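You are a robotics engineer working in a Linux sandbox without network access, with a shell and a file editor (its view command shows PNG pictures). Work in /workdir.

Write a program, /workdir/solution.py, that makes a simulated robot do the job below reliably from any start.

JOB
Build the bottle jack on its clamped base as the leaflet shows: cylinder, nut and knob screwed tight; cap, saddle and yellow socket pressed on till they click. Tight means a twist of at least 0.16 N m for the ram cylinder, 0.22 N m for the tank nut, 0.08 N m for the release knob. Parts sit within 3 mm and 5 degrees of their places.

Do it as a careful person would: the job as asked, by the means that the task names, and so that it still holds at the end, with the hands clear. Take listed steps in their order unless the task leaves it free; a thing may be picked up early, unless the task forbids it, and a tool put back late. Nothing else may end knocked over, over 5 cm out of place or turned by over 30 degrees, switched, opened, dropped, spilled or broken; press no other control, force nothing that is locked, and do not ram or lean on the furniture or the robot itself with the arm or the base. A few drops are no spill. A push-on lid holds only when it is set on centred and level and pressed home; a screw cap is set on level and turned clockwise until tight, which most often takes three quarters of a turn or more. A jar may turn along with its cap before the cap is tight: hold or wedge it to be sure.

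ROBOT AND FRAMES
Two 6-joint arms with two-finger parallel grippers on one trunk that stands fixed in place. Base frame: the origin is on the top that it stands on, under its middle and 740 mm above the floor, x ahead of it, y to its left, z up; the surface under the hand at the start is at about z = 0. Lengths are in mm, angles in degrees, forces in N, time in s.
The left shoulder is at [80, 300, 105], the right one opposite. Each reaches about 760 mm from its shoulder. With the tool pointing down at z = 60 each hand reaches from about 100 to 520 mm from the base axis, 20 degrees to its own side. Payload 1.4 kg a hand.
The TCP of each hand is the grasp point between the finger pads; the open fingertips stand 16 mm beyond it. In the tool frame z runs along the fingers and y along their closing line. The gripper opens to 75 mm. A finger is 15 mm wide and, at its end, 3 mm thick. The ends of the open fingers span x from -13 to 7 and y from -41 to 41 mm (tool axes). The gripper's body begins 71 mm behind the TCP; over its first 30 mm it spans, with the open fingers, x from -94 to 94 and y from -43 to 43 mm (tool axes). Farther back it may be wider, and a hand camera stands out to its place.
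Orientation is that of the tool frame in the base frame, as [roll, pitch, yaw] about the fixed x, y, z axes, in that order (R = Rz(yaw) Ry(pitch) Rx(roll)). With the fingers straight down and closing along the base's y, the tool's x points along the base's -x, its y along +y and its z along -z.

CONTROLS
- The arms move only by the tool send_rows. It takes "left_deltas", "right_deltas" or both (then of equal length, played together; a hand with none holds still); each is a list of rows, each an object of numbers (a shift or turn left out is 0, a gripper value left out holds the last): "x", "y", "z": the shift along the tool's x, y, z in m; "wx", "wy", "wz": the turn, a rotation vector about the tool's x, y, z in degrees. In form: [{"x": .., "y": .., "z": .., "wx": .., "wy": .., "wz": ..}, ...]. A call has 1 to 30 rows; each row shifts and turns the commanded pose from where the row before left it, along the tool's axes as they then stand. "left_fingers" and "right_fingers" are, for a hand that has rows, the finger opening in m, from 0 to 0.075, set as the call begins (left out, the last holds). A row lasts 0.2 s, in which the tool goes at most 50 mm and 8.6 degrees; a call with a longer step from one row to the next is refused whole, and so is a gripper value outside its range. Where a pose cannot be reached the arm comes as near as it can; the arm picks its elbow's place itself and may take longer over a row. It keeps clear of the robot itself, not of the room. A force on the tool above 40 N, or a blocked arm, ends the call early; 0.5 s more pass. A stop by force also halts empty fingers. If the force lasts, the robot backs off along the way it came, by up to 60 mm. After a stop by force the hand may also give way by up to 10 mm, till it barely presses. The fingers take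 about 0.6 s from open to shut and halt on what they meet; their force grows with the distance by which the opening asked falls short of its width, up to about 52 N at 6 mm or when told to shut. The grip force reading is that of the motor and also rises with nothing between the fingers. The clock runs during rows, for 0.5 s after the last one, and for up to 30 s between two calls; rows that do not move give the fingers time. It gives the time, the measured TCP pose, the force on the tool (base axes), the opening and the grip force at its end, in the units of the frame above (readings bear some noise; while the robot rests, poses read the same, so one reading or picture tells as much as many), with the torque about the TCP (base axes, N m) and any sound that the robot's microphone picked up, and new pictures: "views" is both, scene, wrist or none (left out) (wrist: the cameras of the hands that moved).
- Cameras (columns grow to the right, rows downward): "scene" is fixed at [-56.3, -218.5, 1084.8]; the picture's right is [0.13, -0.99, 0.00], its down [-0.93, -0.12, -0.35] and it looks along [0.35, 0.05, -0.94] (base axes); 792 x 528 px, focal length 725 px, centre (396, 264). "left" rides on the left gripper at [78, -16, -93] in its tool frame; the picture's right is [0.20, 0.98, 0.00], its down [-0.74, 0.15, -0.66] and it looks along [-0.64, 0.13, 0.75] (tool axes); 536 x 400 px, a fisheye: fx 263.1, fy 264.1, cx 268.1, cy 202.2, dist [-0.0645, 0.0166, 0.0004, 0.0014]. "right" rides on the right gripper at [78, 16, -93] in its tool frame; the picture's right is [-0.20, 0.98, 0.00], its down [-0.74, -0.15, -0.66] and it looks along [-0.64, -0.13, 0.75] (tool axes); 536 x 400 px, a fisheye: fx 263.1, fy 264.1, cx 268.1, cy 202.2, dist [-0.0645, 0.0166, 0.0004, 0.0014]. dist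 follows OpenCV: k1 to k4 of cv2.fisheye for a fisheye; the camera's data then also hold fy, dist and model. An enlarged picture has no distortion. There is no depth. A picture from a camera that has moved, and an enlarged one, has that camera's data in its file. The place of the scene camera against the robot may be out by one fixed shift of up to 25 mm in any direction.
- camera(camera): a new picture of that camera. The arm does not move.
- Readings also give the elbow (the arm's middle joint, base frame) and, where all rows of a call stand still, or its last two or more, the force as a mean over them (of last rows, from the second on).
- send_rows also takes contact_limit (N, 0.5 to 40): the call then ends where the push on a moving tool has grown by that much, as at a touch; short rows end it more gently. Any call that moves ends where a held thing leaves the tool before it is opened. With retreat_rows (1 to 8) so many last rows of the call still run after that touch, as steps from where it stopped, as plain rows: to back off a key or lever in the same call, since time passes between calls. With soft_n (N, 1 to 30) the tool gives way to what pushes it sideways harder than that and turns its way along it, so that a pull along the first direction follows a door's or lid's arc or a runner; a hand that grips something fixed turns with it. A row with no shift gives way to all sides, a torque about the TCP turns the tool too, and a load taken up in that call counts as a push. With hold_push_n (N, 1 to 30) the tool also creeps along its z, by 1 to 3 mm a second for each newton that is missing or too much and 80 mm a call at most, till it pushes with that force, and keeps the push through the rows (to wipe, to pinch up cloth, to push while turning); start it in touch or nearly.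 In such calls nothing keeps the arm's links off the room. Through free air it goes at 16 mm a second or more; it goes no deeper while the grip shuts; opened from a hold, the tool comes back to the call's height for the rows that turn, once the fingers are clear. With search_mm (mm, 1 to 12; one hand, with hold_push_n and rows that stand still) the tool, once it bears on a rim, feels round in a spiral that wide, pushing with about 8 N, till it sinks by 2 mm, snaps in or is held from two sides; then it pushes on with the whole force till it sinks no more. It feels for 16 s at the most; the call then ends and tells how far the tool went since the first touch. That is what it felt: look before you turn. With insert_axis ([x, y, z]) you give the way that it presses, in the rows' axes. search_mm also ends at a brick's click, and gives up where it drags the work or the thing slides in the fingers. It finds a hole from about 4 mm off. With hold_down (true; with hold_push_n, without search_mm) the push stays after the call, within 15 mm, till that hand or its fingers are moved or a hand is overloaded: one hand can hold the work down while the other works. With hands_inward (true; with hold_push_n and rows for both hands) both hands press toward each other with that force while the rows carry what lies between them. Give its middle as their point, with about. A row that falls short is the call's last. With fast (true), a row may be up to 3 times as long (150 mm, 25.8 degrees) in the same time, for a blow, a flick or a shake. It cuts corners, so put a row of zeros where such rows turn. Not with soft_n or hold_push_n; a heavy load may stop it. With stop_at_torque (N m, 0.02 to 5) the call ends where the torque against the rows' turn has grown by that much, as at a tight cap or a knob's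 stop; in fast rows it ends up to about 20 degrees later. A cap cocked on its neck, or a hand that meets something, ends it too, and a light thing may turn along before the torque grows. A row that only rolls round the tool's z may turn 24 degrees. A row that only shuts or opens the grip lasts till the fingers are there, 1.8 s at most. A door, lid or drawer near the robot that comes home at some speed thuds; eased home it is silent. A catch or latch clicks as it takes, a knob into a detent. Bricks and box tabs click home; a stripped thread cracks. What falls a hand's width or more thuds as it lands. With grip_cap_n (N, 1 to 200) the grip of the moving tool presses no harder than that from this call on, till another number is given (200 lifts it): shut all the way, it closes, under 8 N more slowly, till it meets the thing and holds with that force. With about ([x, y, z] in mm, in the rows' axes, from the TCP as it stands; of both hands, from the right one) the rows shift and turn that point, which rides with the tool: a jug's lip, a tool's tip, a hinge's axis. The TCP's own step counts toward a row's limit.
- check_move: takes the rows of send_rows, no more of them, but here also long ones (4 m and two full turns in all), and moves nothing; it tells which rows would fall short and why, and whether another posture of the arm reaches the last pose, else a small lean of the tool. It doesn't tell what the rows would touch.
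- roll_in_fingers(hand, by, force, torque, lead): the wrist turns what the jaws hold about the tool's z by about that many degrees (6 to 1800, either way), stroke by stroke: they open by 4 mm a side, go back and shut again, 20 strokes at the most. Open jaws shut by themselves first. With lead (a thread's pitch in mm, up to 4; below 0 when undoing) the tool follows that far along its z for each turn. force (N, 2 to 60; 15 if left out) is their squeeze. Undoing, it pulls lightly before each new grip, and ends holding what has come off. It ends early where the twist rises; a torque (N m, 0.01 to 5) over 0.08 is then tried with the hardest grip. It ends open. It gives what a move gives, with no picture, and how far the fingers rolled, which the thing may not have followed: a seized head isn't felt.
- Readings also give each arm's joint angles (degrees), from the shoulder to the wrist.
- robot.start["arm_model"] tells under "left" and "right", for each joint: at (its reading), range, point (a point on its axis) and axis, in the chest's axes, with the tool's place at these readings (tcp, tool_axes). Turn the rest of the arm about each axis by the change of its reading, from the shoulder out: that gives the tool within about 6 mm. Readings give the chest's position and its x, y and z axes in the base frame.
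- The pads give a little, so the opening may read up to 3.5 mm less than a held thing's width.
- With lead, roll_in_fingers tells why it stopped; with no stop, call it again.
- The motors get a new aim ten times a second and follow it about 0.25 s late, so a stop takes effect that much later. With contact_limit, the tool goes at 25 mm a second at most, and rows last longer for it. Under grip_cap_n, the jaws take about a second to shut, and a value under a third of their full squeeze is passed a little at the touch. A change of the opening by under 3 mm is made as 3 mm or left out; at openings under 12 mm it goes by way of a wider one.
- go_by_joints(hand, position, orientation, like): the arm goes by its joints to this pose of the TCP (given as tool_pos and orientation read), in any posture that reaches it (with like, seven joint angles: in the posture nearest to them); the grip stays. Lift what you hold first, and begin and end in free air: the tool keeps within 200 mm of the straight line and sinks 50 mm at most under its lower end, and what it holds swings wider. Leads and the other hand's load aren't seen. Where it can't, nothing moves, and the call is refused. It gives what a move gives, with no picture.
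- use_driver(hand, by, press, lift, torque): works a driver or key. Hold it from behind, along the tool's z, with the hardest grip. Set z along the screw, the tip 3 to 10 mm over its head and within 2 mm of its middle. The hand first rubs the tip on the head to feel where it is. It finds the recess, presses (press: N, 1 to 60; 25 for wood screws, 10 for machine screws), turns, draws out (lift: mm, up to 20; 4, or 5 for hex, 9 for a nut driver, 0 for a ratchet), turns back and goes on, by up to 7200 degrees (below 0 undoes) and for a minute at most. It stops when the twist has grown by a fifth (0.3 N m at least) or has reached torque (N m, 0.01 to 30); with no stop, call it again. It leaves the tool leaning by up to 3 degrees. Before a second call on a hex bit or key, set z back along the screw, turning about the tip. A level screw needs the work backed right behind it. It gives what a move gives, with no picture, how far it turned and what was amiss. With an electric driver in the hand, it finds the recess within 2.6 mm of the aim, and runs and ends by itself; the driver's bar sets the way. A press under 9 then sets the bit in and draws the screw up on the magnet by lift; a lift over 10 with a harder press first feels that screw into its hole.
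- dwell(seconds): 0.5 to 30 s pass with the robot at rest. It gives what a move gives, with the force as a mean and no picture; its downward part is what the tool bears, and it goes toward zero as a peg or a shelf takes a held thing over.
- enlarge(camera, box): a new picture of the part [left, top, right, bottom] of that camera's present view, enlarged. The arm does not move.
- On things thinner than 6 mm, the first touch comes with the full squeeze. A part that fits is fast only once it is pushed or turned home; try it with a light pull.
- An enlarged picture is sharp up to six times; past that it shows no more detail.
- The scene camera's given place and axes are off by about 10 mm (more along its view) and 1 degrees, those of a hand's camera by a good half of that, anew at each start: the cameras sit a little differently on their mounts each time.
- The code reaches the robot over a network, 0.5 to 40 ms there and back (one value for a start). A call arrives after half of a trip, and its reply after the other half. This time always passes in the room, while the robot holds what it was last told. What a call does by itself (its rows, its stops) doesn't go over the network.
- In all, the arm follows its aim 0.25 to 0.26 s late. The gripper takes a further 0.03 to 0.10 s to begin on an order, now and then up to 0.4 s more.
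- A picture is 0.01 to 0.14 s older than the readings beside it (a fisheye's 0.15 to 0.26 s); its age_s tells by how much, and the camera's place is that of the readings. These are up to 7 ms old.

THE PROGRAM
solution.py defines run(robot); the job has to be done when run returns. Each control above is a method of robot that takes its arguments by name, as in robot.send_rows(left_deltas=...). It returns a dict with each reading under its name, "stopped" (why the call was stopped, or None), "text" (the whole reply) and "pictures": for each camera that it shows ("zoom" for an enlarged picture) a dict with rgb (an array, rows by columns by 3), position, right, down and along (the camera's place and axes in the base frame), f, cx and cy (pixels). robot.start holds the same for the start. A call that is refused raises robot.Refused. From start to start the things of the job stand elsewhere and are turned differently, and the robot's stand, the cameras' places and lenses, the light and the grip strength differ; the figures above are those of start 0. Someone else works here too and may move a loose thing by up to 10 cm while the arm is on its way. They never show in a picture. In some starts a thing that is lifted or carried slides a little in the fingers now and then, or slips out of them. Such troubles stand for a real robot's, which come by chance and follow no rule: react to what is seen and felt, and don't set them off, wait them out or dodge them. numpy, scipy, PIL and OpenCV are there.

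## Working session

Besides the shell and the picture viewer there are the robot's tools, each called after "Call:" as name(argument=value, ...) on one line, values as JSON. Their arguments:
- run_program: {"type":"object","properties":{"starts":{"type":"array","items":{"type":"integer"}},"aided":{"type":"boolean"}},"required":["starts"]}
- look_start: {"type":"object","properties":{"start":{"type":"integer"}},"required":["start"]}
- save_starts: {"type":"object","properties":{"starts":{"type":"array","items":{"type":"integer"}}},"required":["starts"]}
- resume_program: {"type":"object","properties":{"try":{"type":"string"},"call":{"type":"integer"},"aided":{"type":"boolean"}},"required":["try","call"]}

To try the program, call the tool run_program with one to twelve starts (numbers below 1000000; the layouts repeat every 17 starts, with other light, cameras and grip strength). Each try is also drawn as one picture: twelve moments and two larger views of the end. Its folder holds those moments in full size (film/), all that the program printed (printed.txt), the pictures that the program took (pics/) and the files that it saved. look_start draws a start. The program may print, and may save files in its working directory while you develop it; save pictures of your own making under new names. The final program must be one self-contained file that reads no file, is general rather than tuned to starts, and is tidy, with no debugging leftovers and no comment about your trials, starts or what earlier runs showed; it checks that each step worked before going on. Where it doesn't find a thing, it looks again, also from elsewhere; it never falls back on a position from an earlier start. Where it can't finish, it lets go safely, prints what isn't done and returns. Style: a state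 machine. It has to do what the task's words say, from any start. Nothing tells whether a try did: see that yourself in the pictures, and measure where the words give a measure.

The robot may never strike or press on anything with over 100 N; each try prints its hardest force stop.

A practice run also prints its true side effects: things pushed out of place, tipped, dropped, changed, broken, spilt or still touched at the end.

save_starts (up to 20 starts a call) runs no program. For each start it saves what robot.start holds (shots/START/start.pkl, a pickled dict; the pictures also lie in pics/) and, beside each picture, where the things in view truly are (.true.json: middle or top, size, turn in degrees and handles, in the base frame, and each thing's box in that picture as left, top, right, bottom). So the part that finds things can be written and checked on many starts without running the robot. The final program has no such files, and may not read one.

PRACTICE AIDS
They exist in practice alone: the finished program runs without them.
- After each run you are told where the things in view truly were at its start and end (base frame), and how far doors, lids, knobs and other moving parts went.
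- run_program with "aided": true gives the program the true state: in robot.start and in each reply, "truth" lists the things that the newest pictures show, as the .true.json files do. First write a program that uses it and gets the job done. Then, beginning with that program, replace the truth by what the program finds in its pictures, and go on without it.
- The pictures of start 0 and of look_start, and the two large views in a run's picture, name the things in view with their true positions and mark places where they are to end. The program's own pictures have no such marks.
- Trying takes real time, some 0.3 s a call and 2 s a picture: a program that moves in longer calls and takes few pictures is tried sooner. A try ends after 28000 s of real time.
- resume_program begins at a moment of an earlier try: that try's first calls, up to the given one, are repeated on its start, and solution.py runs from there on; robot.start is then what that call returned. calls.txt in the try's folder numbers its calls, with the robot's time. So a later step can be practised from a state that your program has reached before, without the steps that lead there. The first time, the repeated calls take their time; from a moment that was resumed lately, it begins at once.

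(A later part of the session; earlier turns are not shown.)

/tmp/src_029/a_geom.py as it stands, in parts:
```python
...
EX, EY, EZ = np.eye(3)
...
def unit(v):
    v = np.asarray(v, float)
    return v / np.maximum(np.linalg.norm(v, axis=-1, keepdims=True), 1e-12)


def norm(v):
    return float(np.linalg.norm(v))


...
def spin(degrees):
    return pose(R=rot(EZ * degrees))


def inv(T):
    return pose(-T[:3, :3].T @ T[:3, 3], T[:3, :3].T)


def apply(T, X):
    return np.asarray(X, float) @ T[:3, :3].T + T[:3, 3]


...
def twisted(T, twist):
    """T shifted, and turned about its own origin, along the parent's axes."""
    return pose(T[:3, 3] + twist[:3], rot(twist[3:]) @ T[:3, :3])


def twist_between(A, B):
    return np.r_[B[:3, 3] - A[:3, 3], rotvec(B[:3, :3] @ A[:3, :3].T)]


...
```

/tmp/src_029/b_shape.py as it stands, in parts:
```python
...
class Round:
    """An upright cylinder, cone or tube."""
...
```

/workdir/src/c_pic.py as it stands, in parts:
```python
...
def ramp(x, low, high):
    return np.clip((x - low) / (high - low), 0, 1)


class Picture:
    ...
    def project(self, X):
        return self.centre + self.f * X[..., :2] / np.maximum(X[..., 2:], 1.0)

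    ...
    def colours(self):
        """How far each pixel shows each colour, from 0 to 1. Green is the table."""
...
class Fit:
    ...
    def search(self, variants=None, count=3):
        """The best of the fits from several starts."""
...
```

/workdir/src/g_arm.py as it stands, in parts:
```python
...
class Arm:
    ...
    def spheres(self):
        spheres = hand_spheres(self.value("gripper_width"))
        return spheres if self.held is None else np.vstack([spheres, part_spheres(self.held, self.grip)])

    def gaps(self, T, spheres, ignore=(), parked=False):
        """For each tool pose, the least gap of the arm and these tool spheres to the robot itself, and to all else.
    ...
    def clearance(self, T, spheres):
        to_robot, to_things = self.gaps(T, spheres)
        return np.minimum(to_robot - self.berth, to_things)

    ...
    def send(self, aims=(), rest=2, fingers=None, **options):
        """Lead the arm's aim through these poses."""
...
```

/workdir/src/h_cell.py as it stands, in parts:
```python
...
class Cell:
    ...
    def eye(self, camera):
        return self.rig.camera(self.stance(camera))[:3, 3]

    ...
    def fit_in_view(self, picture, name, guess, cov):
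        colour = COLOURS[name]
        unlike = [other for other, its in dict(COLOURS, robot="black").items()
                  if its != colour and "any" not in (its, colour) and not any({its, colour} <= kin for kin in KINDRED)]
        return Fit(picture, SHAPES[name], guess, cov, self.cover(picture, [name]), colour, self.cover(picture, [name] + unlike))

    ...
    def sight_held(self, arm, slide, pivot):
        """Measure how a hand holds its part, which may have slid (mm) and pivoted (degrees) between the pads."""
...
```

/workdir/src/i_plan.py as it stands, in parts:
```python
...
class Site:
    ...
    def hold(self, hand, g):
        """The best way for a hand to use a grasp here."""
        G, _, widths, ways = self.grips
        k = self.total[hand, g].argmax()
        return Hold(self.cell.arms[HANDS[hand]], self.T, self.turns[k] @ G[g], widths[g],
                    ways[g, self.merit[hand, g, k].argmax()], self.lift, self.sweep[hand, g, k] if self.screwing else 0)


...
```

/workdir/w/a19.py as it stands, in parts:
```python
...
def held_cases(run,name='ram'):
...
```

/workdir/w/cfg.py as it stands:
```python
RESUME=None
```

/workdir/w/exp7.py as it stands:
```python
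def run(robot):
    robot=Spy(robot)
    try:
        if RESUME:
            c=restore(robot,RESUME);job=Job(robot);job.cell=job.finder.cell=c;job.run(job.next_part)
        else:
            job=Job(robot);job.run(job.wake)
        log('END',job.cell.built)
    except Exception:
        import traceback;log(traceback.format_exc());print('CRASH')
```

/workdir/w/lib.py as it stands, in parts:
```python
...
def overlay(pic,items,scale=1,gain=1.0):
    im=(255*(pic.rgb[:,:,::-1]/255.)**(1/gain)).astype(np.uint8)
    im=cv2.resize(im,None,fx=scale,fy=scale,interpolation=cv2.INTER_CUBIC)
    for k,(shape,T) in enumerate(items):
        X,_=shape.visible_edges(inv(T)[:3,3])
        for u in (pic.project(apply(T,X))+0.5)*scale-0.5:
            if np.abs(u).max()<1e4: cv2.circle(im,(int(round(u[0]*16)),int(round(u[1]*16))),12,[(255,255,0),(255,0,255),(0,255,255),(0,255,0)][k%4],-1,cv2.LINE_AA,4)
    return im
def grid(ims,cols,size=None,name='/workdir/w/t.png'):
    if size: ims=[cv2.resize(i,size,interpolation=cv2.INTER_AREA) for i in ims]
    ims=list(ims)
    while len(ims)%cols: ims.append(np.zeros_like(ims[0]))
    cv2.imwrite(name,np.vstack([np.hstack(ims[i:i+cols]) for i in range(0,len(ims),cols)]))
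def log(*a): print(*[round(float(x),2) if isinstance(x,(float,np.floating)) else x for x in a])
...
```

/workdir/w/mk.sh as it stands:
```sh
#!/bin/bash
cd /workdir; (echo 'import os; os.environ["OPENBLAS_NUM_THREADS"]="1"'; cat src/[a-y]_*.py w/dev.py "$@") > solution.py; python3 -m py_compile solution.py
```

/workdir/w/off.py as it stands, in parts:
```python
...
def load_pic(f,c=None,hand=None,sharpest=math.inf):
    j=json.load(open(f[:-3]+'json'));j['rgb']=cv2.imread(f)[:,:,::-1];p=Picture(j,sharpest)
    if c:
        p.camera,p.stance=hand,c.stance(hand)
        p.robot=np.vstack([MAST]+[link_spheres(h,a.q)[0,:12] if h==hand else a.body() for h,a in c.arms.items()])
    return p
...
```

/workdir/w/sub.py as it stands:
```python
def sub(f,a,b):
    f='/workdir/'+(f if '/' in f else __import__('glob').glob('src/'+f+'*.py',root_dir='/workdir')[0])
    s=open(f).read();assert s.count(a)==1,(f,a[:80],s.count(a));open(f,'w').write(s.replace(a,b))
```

```bash
cd /workdir/w; python3 - <<'E'
from sub import sub
sub('c_pic','''"white": ramp(r - b, 0.36, 0.22) * ramp(light, 1.2, 1.45)}''','''"white": ramp(r - b, 0.36, 0.22) * ramp(light, 1.2, 1.45), "blue": ramp(b - r, 0.6, 1.1)}''')
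sub('e_models','''Round(1.2, 132.8, 12), Round''','''Round(1.2, 7, 12), Round(7, 132.8, 12), Round''')
sub('h_cell','''class Cell:
''','''def pinned_by_ring(picture, guess, cov):
    """A guess at the ram's pose and its doubt, narrowed down by the blue ring at its foot; None if that is not seen."""
    _, _, patches, middles = cv2.connectedComponentsWithStats((picture.colours["blue"] > 0.5).astype(np.uint8))
    spokes, T = np.array([spin(angle)[:3, 0] for angle in range(0, 360, 6)]), guess
    for _ in range(3):
        X = apply(T, 12 * spokes + 4 * EZ)
        facing = np.maximum(-(spokes @ T[:3, :3].T * unit(X)).sum(1), 1e-6)
        middle = facing @ X / facing.sum()
        scale = picture.f / middle[2]
        area = facing.mean() * math.pi * 24 * 6 * scale ** 2 / unit(middle)[2]
        g = scale * np.c_[np.eye(2), -middle[:2] / middle[2]]
        J = np.c_[g, np.radians(np.cross(middle - T[:3, 3], g))]
        offs = middles[1:][np.abs(np.log(patches[1:, 4] / area)) < 0.4] - picture.project(middle)
        off = min(offs, key=norm, default=None)
        log("ring", patches[1:, 4] / area, off)  # dev
        if off is None or norm(off) > 45 * scale:
            return None
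        gain = cov @ J.T @ np.linalg.inv(J @ cov @ J.T + (0.3 * scale) ** 2 * np.eye(2))
        T = twisted(guess, gain @ (off + J @ twist_between(guess, T)))
    return [T], cov - gain @ J @ cov


class Cell:
''')
sub('h_cell','''        fit = self.fit_in_view(picture, arm.held, variants[0], cov).search(variants)
''','''        if arm.held == "ram":
            variants, cov = pinned_by_ring(picture, variants[0], cov) or (variants, cov)
        fit = self.fit_in_view(picture, arm.held, variants[0], cov).search(variants)
''')
E
cat > a20.py <<'E'
from a19 import *
import lib
out=[];ims=[]
def lg(*a): out.append(a)
lib.log=lg
def kp(pic,name,fit):
    im=overlay(pic,[(fit.shape,fit.T)],3,1.4);u=(pic.project(fit.T[:3,3])*3).astype(int);im=np.pad(im,((200,200),(200,200),(0,0)));im=im[u[1]+60:u[1]+340,u[0]+60:u[0]+340].copy();cv2.putText(im,f'{run[-3:]} {k}',(3,20),0,.7,(255,0,255),2);ims.append(im);out.append(('fit',twist_between(fit.guess,fit.T)))
lib.keep=kp
for run in sys.argv[1:]:
    if not glob.glob(f'../runs/{run}/state_ram.pkl'): continue
    n=0
    for k,c,a,f,l,p in held_cases(run):
        pic=load_pic(f,c,a.hand);c.shoot=lambda *x:pic;out.clear()
        if p[2]<25: continue
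        c.sight_held(a,2.5,2.5);n+=1
        r=[o for o in out if o[0]=='ring'];h=[o for o in out if o[0]=='held'][0]
        print(run[-3:],k,p[2],np.sort(r[0][1])[-2:],r[0][2],'score',round(h[2],2),l.split()[3],'moved',h[5][:3],'refined',out[-1][1][:3])
        if n>3: break
grid(ims[:48],8,(160,160))
E
python3 a20.py $(ls ../runs | grep 031_) 029_start137
```

```text
124 523 35.5 [0.79] [ 3.75 -4.8 ] score 0.62 0.6 moved [-0.69  1.01 -0.16] refined [ 0.1  -0.09  0.62]
124 525 141.9 [0.92] [-2.19 -1.42] score 0.65 0.59 moved [-0.5  -0.46  0.05] refined [-0.09  0.33 -0.13]
124 530 130.7 [0.97] [-4.33  2.49] score 0.62 0.58 moved [-0.12 -0.93  0.24] refined [ 0.18  0.43 -0.59]
126 754 39.9 [0.79] [ 0.44 -2.28] score 0.71 0.67 moved [ 0.11  0.19 -0.03] refined [0.11 0.35 0.65]
126 756 145.3 [1.04] [-2.18 -8.58] score 0.68 0.63 moved [-1.06  0.06 -1.43] refined [ 0.32 -0.1   1.25]
126 761 136.1 [1.09] [ 2.91 -2.06] score 0.68 0.65 moved [0.19 0.53 0.08] refined [-0.23  0.14  0.67]
128 522 40.0 [0.84] [ 0.08 -2.98] score 0.68 0.61 moved [-0.05 -0.58  0.43] refined [-0.54  0.66  0.27]
128 524 144.6 [1.16] [  0.28 -14.79] score 0.68 0.65 moved [-3.61  0.13 -0.12] refined [-0.15  0.74 -0.  ]
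128 529 133.2 [1.01] [  1.29 -14.53] score 0.7 0.65 moved [-3.38  0.91 -0.23] refined [0.38 0.51 0.13]
131 484 35.1 [0.83] [ 0.56 -4.36] score 0.69 0.68 moved [ 0.1  -0.3  -0.13] refined [-0.47  0.5   0.78]
131 486 142.9 [1.01] [-1.43 -1.98] score 0.69 0.68 moved [ 0.43 -0.52 -0.  ] refined [-0.28  0.27  0.61]
131 491 134.7 [1.07] [ 4.26 -1.97] score 0.69 0.69 moved [-0.29  0.36 -0.03] refined [-0.74  0.47  0.05]
132 460 39.1 [0.77] [-5.62 -4.88] score 0.63 0.58 moved [-0.71 -0.96 -0.07] refined [ 0.44  0.7  -0.01]
132 462 141.7 [0.94] [-3.07 -3.06] score 0.63 0.52 moved [-0.83 -0.55 -0.04] refined [-0.06  0.37 -0.06]
132 467 135.7 [0.8] [-4.33 18.2 ] score 0.62 0.47 moved [ 3.66 -3.22  0.19] refined [ 0.16 -0.45  0.81]
132 485 129.2 [0.89] [-4.9  19.73] score 0.6 0.5 moved [ 3.99 -3.21  0.25] refined [ 0.48 -0.56  0.72]
134 505 40.2 [0.85] [ 0.68 -4.24] score 0.69 0.66 moved [-0.65  0.34  0.13] refined [0.15 0.49 0.34]
134 507 142.0 [1.04] [-3.21 -2.81] score 0.66 0.63 moved [-0.63 -0.64  0.02] refined [ 0.06  0.64 -0.01]
134 512 135.9 [0.9] [-3.65 20.54] score 0.66 0.53 moved [ 4.93 -3.68  1.26] refined [0.35 0.06 0.75]
134 527 130.7 [0.72] [-5.12 42.76] score 0.62 0.41 moved [10.92 -7.82  1.75] refined [ 0.64 -1.84  3.03]
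135 479 34.7 [0.87] [-1.08 -6.93] score 0.64 0.6 moved [-0.96 -0.85 -0.24] refined [-0.44  0.44  0.66]
135 481 144.0 [1.07] [-1.59 -1.98] score 0.63 0.6 moved [-0.01 -0.44  0.11] refined [0.01 0.35 0.67]
135 486 134.0 [1.13] [-0.06  3.59] score 0.64 0.59 moved [ 1.02 -0.28  0.86] refined [ 0.06  0.63 -0.08]
135 503 62.4 [] None score 0.5 0.48 moved [-3.68  0.78  1.08] refined [ 0.14 -0.2  -3.91]
138 493 40.5 [0.79] [ 2.08 -4.91] score 0.64 0.62 moved [-0.59 -0.11  0.08] refined [-0.43  0.72  0.35]
138 495 143.1 [1.07] [ 0.12 -2.89] score 0.65 0.63 moved [ 0.14 -0.55 -0.07] refined [-0.63  0.4   0.6 ]
138 500 130.1 [1.12] [ 4.68 -1.95] score 0.54 0.6 moved [-1.38  0.29 -0.19] refined [-0.56 -0.06 -1.06]
138 518 83.5 [] None score 0.5 0.55 moved [0.14 0.58 0.15] refined [0.5  0.19 0.3 ]
139 473 43.5 [0.76] [ 2.84 -9.06] score 0.61 0.58 moved [-1.69 -0.15 -0.3 ] refined [-0.09  0.72  0.16]
139 475 141.9 [1.04] [-1.43 -1.69] score 0.63 0.62 moved [ 0.38 -0.79  0.16] refined [-0.51  0.28  0.56]
139 480 133.7 [1.07] [ 3.69 -3.61] score 0.63 0.61 moved [-0.47  0.57 -0.17] refined [-0.36  0.54  0.07]
140 496 34.3 [0.88] [ 0.75 -6.68] score 0.62 0.62 moved [-1.09 -0.44 -0.16] refined [-0.35  0.44  0.53]
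140 498 144.9 [1.04] [-2.04 -3.77] score 0.64 0.6 moved [-0.41 -0.6   0.01] refined [-0.08  0.7   0.36]
140 503 135.7 [1.14] [-0.5  -3.05] score 0.64 0.6 moved [-0.33 -0.11 -0.01] refined [-0.03  0.41  0.32]
146 515 35.1 [0.84] [ 2.14 -2.13] score 0.71 0.69 moved [0.08 0.13 0.14] refined [-0.47  0.28  0.78]
146 517 145.0 [1.03] [-5.13 -2.83] score 0.71 0.69 moved [-0.18 -0.65  0.  ] refined [ 0.81  0.79 -0.15]
146 522 133.8 [1.11] [-1.71 -1.87] score 0.71 0.7 moved [-0.02 -0.42  0.03] refined [0.07 0.41 0.18]
137 472 42.2 [] None score 0.64 0.59 moved [-0.35 -0.51  0.04] refined [-0.57 -0.02 -0.25]Traceback (most recent call last):
  File "/workdir/w/a20.py", line 15, in <module>
    c.sight_held(a,2.5,2.5);n+=1
    ~~~~~~~~~~~~^^^^^^^^^^^
  File "/workdir/src/h_cell.py", line 236, in sight_held
    keep(picture, arm.held + "_held", fit)  # dev
    ~~~~^^^^^^^^^^^^^^^^^^^^^^^^^^^^^^^^^^
  File "/workdir/w/a20.py", line 7, in kp
    im=overlay(pic,[(fit.shape,fit.T)],3,1.4);u=(pic.project(fit.T[:3,3])*3).astype(int);im=np.pad(im,((200,200),(200,200),(0,0)));im=im[u[1]+60:u[1]+340,u[0]+60:u[0]+340].copy();cv2.putText(im,f'{run[-3:]} {k}',(3,20),0,.7,(255,0,255),2);ims.append(im);out.append(('fit',twist_between(fit.guess,fit.T)))
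                                                                                                                                                                                   ~~~~~~~~~~~^^^^^^^^^^^^^^^^^^^^^^^^^^^^^^^^^^^^^^^^^^^^^^^^
cv2.error: OpenCV(4.12.0) :-1: error: (-5:Bad argument) in function 'putText'
> Overload resolution failed:
>  - Layout of the output array img is incompatible with cv::Mat
>  - Expected Ptr<cv::UMat> for argument 'img'
```

View /workdir/w/t.png

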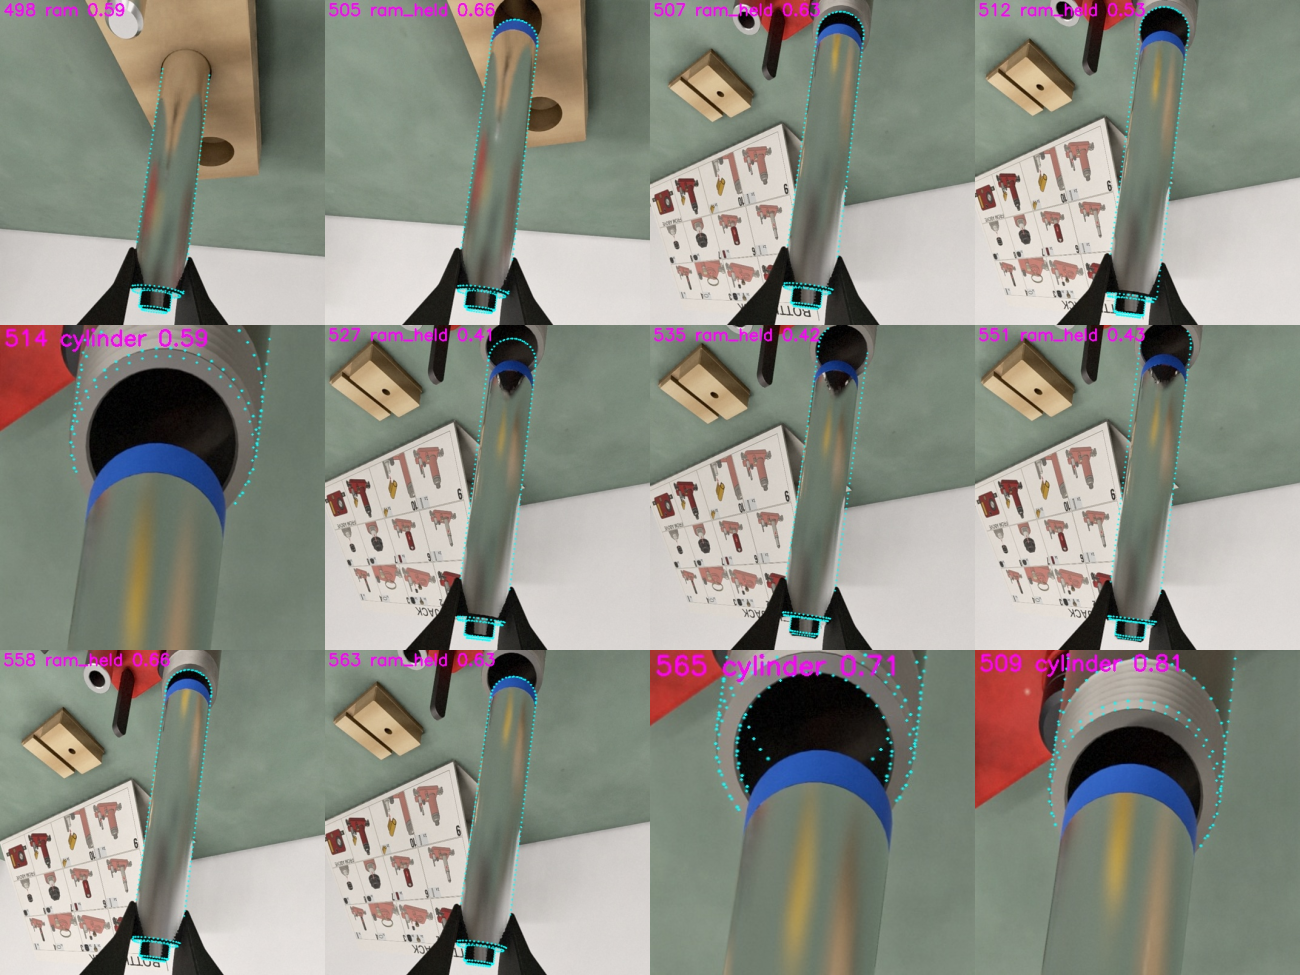

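```bash
cd /workdir/w; python3 - <<'E'
from sub import sub
sub('h_cell','''middle = facing @ X / facing.sum()''','''middle = np.average(X, 0, facing ** 2)''')
sub('h_cell','''24 * 6 * scale''','''24 * 5.7 * scale''')
sub('h_cell','''area)) < 0.4]''','''area)) < 0.45]''')
E
ls ../runs/029_start137/pics | wc -l; grep -c enlarge ../runs/029_start137/calls.txt;  python3 a20.py $(ls ../runs | grep 031_) | cut -c1-50 | paste - - 
```

```text
446
220
124 523 35.5 [0.82] [ 3.38 -1.99] score 0.62 0.6 m	124 525 141.9 [0.96] [-2.54  1.37] score 0.65 0.59
124 530 130.7 [1.01] [-4.71  5.35] score 0.62 0.58	126 754 39.9 [0.83] [0.17 0.05] score 0.71 0.67 mo
126 756 145.3 [1.08] [-2.43 -6.32] score 0.68 0.63	126 761 136.1 [1.13] [2.66 0.29] score 0.68 0.65 m
128 522 40.0 [0.87] [-0.2  -0.49] score 0.68 0.61 	128 524 144.6 [1.21] [  0.01 -12.37] score 0.68 0.
128 529 133.2 [1.05] [  1.   -12.03] score 0.71 0.	131 484 35.1 [0.87] [ 0.84 -1.93] score 0.7 0.68 m
131 486 142.9 [1.05] [-1.15  0.42] score 0.69 0.68	131 491 134.7 [1.11] [4.54 0.51] score 0.69 0.69 m
132 460 39.1 [0.8] [-6.   -2.11] score 0.63 0.58 m	132 462 141.7 [0.98] [-3.44 -0.27] score 0.63 0.52
132 467 135.7 [0.83] [-4.74 21.2 ] score 0.63 0.47	132 485 129.2 [0.92] [-5.32 22.73] score 0.6 0.5 m
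134 505 40.2 [0.88] [ 0.37 -1.87] score 0.69 0.66 	134 507 142.0 [1.09] [-3.49 -0.5 ] score 0.66 0.63
134 512 135.9 [0.93] [-3.94 22.97] score 0.66 0.53	134 527 130.7 [0.75] [-5.41 45.27] score 0.63 0.41
135 479 34.7 [0.91] [-0.82 -4.55] score 0.64 0.6 m	135 481 144.0 [1.12] [-1.34  0.34] score 0.63 0.6 
135 486 134.0 [1.18] [0.2  6.03] score 0.64 0.59 m	135 503 62.4 [] None score 0.5 0.48 moved [-3.68  
138 493 40.5 [0.82] [ 2.35 -2.54] score 0.64 0.62 	138 495 143.1 [1.12] [ 0.39 -0.58] score 0.65 0.63
138 500 130.1 [1.17] [4.96 0.46] score 0.65 0.6 mo	138 518 83.5 [] None score 0.5 0.55 moved [0.14 0.
139 473 43.5 [0.79] [ 3.16 -6.54] score 0.61 0.58 	139 475 141.9 [1.08] [-1.11  0.87] score 0.64 0.62
139 480 133.7 [1.12] [ 4.   -1.01] score 0.64 0.61	140 496 34.3 [0.92] [ 0.52 -4.32] score 0.62 0.62 
140 498 144.9 [1.08] [-2.26 -1.45] score 0.64 0.6 	140 503 135.7 [1.19] [-0.73 -0.65] score 0.65 0.6 
146 515 35.1 [0.88] [1.87 0.41] score 0.72 0.69 mo	146 517 145.0 [1.07] [-5.38 -0.37] score 0.71 0.69
146 522 133.8 [1.16] [-1.98  0.68] score 0.71 0.7 	
```

View /workdir/w/t.png

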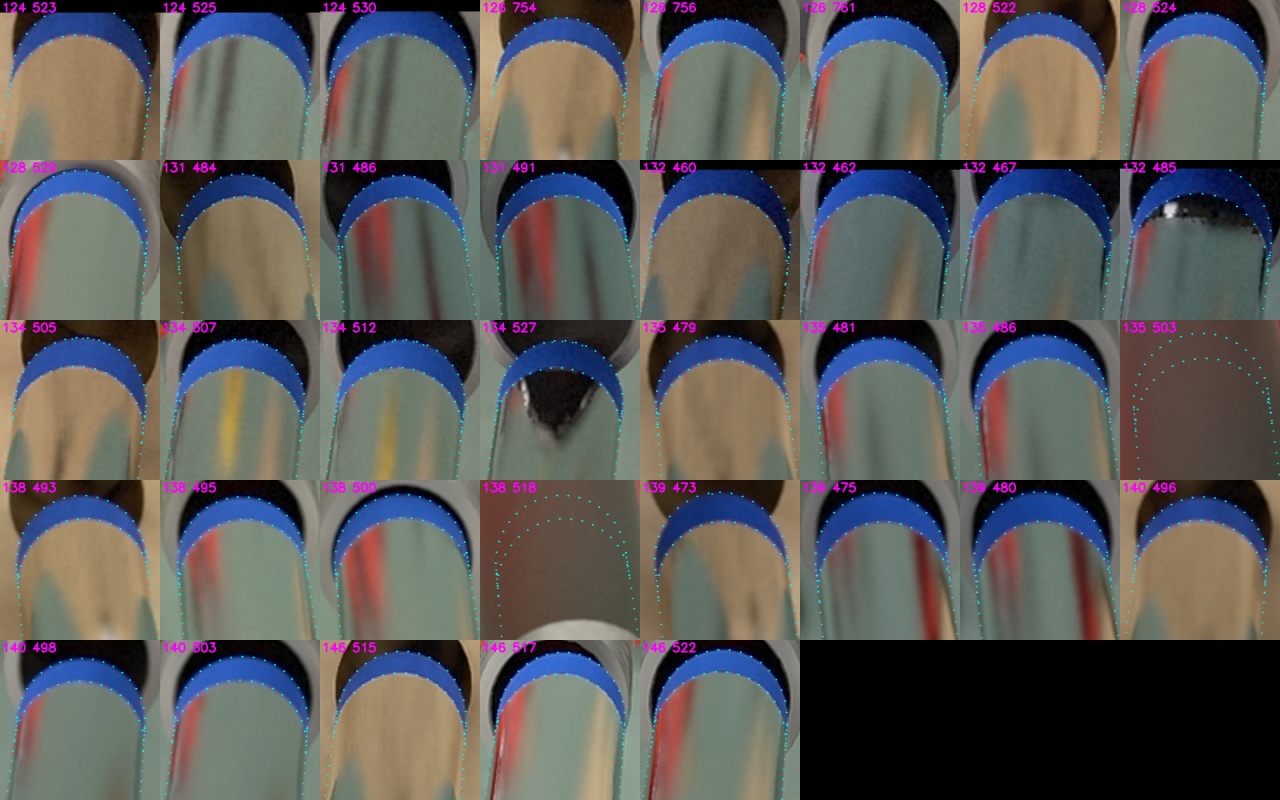

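```bash
cd /workdir/w; python3 - <<'E'
from sub import sub
sub('g_arm','''    def clearance(self, T, spheres):
        to_robot, to_things = self.gaps(T, spheres)
''','''    def clearance(self, T, spheres, parked=False):
        to_robot, to_things = self.gaps(T, spheres, parked=parked)
''')
sub('h_cell','''arm.clearance(T, arm.spheres()) > 30]''','''arm.clearance(T, arm.spheres(), parked=True) > 30]''')
sub('g_arm','''    def send(self, aims=(), rest=2, fingers=None, **options):
        """Lead the arm's aim through these poses."""''','''    def send(self, aims=(), rest=2, fingers=None, back_out=True, **options):
        """Lead the arm's aim through these poses; where the robot is in its own way, go back the way it came."""''')
sub('g_arm','''                self.berth = min(self.berth + 10 * ("would meet" in stopped), 50)
''','''                if "would meet" in stopped and back_out:
                    self.berth = min(self.berth + 10, 50)
                    reached = np.argmin([norm(twist_between(self.aim, T)) for T in aims])
                    self.send(aims[max(reached - 1, 0)::-1], back_out=False)
''')
sub('k_work','''unit(hold.way) * 2), step=8, lead=0.5)''','''unit(hold.way) * 2), step=8 if share else 3.5, lead=0.5)''')
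E
for d in ../runs/031_*; do echo -n "$(basename $d) "; ./lg $(basename $d) | grep -E "STATE carry|stalled" | awk '/STATE/{printf " %s:", $4} /stalled/{printf "+"} END{print ""}'; done
```

```text
031_start124  knob:+ cap:+ seal:+ cylinder:+ ram:+ tank:+ nut:+ saddle:+ plunger:+ socket:+
031_start126  knob: knob:+ cap:+ seal:+ cylinder:+ ram:+ tank:+ nut:+ saddle:+ plunger:+ socket:+
031_start128  knob:+ cap:+ seal:+ cylinder:+ ram:+ tank:+ nut:+ saddle:+ plunger:+ socket:+
031_start131  knob:+ cap:+ seal:+ cylinder:+ ram:+ tank:+ nut:+ saddle:+ plunger:+ socket:+
031_start132  knob:+ cap:+ seal:+ cylinder:+ ram:++++ tank:+ nut:+ saddle: saddle:+ plunger:+ socket:+
031_start134  knob:+ cap:+ seal:+ cylinder:+ ram:+++++++ ram:+ tank:+ nut: nut:+ saddle:+ plunger:+ socket:+
031_start135  knob:+ cap:+ seal:+ cylinder:+ ram:++ tank:+ nut:+ saddle:+ plunger:+ socket: socket:+
031_start136 
031_start138  knob:+ cap:+ seal:+ cylinder:+ ram:++ tank:+ nut:+ saddle:+ plunger:+ socket:+
031_start139  knob:+ cap:+ seal:+ cylinder:+ ram:+ tank:+ nut:+ saddle:+ plunger:+ socket:+
031_start140  knob:+ cap:+ seal:+ cylinder:+ ram:+ tank:+ nut:+ saddle:+ plunger:+ socket:+
031_start146  knob:+ cap:+ seal:+ cylinder:+ ram:+ tank:+ nut: nut:+ saddle:+ plunger:+ socket:+
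```

```bash
cd /workdir; w/mk.sh w/cfg.py w/exp7.py; df -h /workdir | tail -1; du -sh runs
```

```text
/dev/vda        252G  9.1G   73G  12% /
7.6G	runs
```

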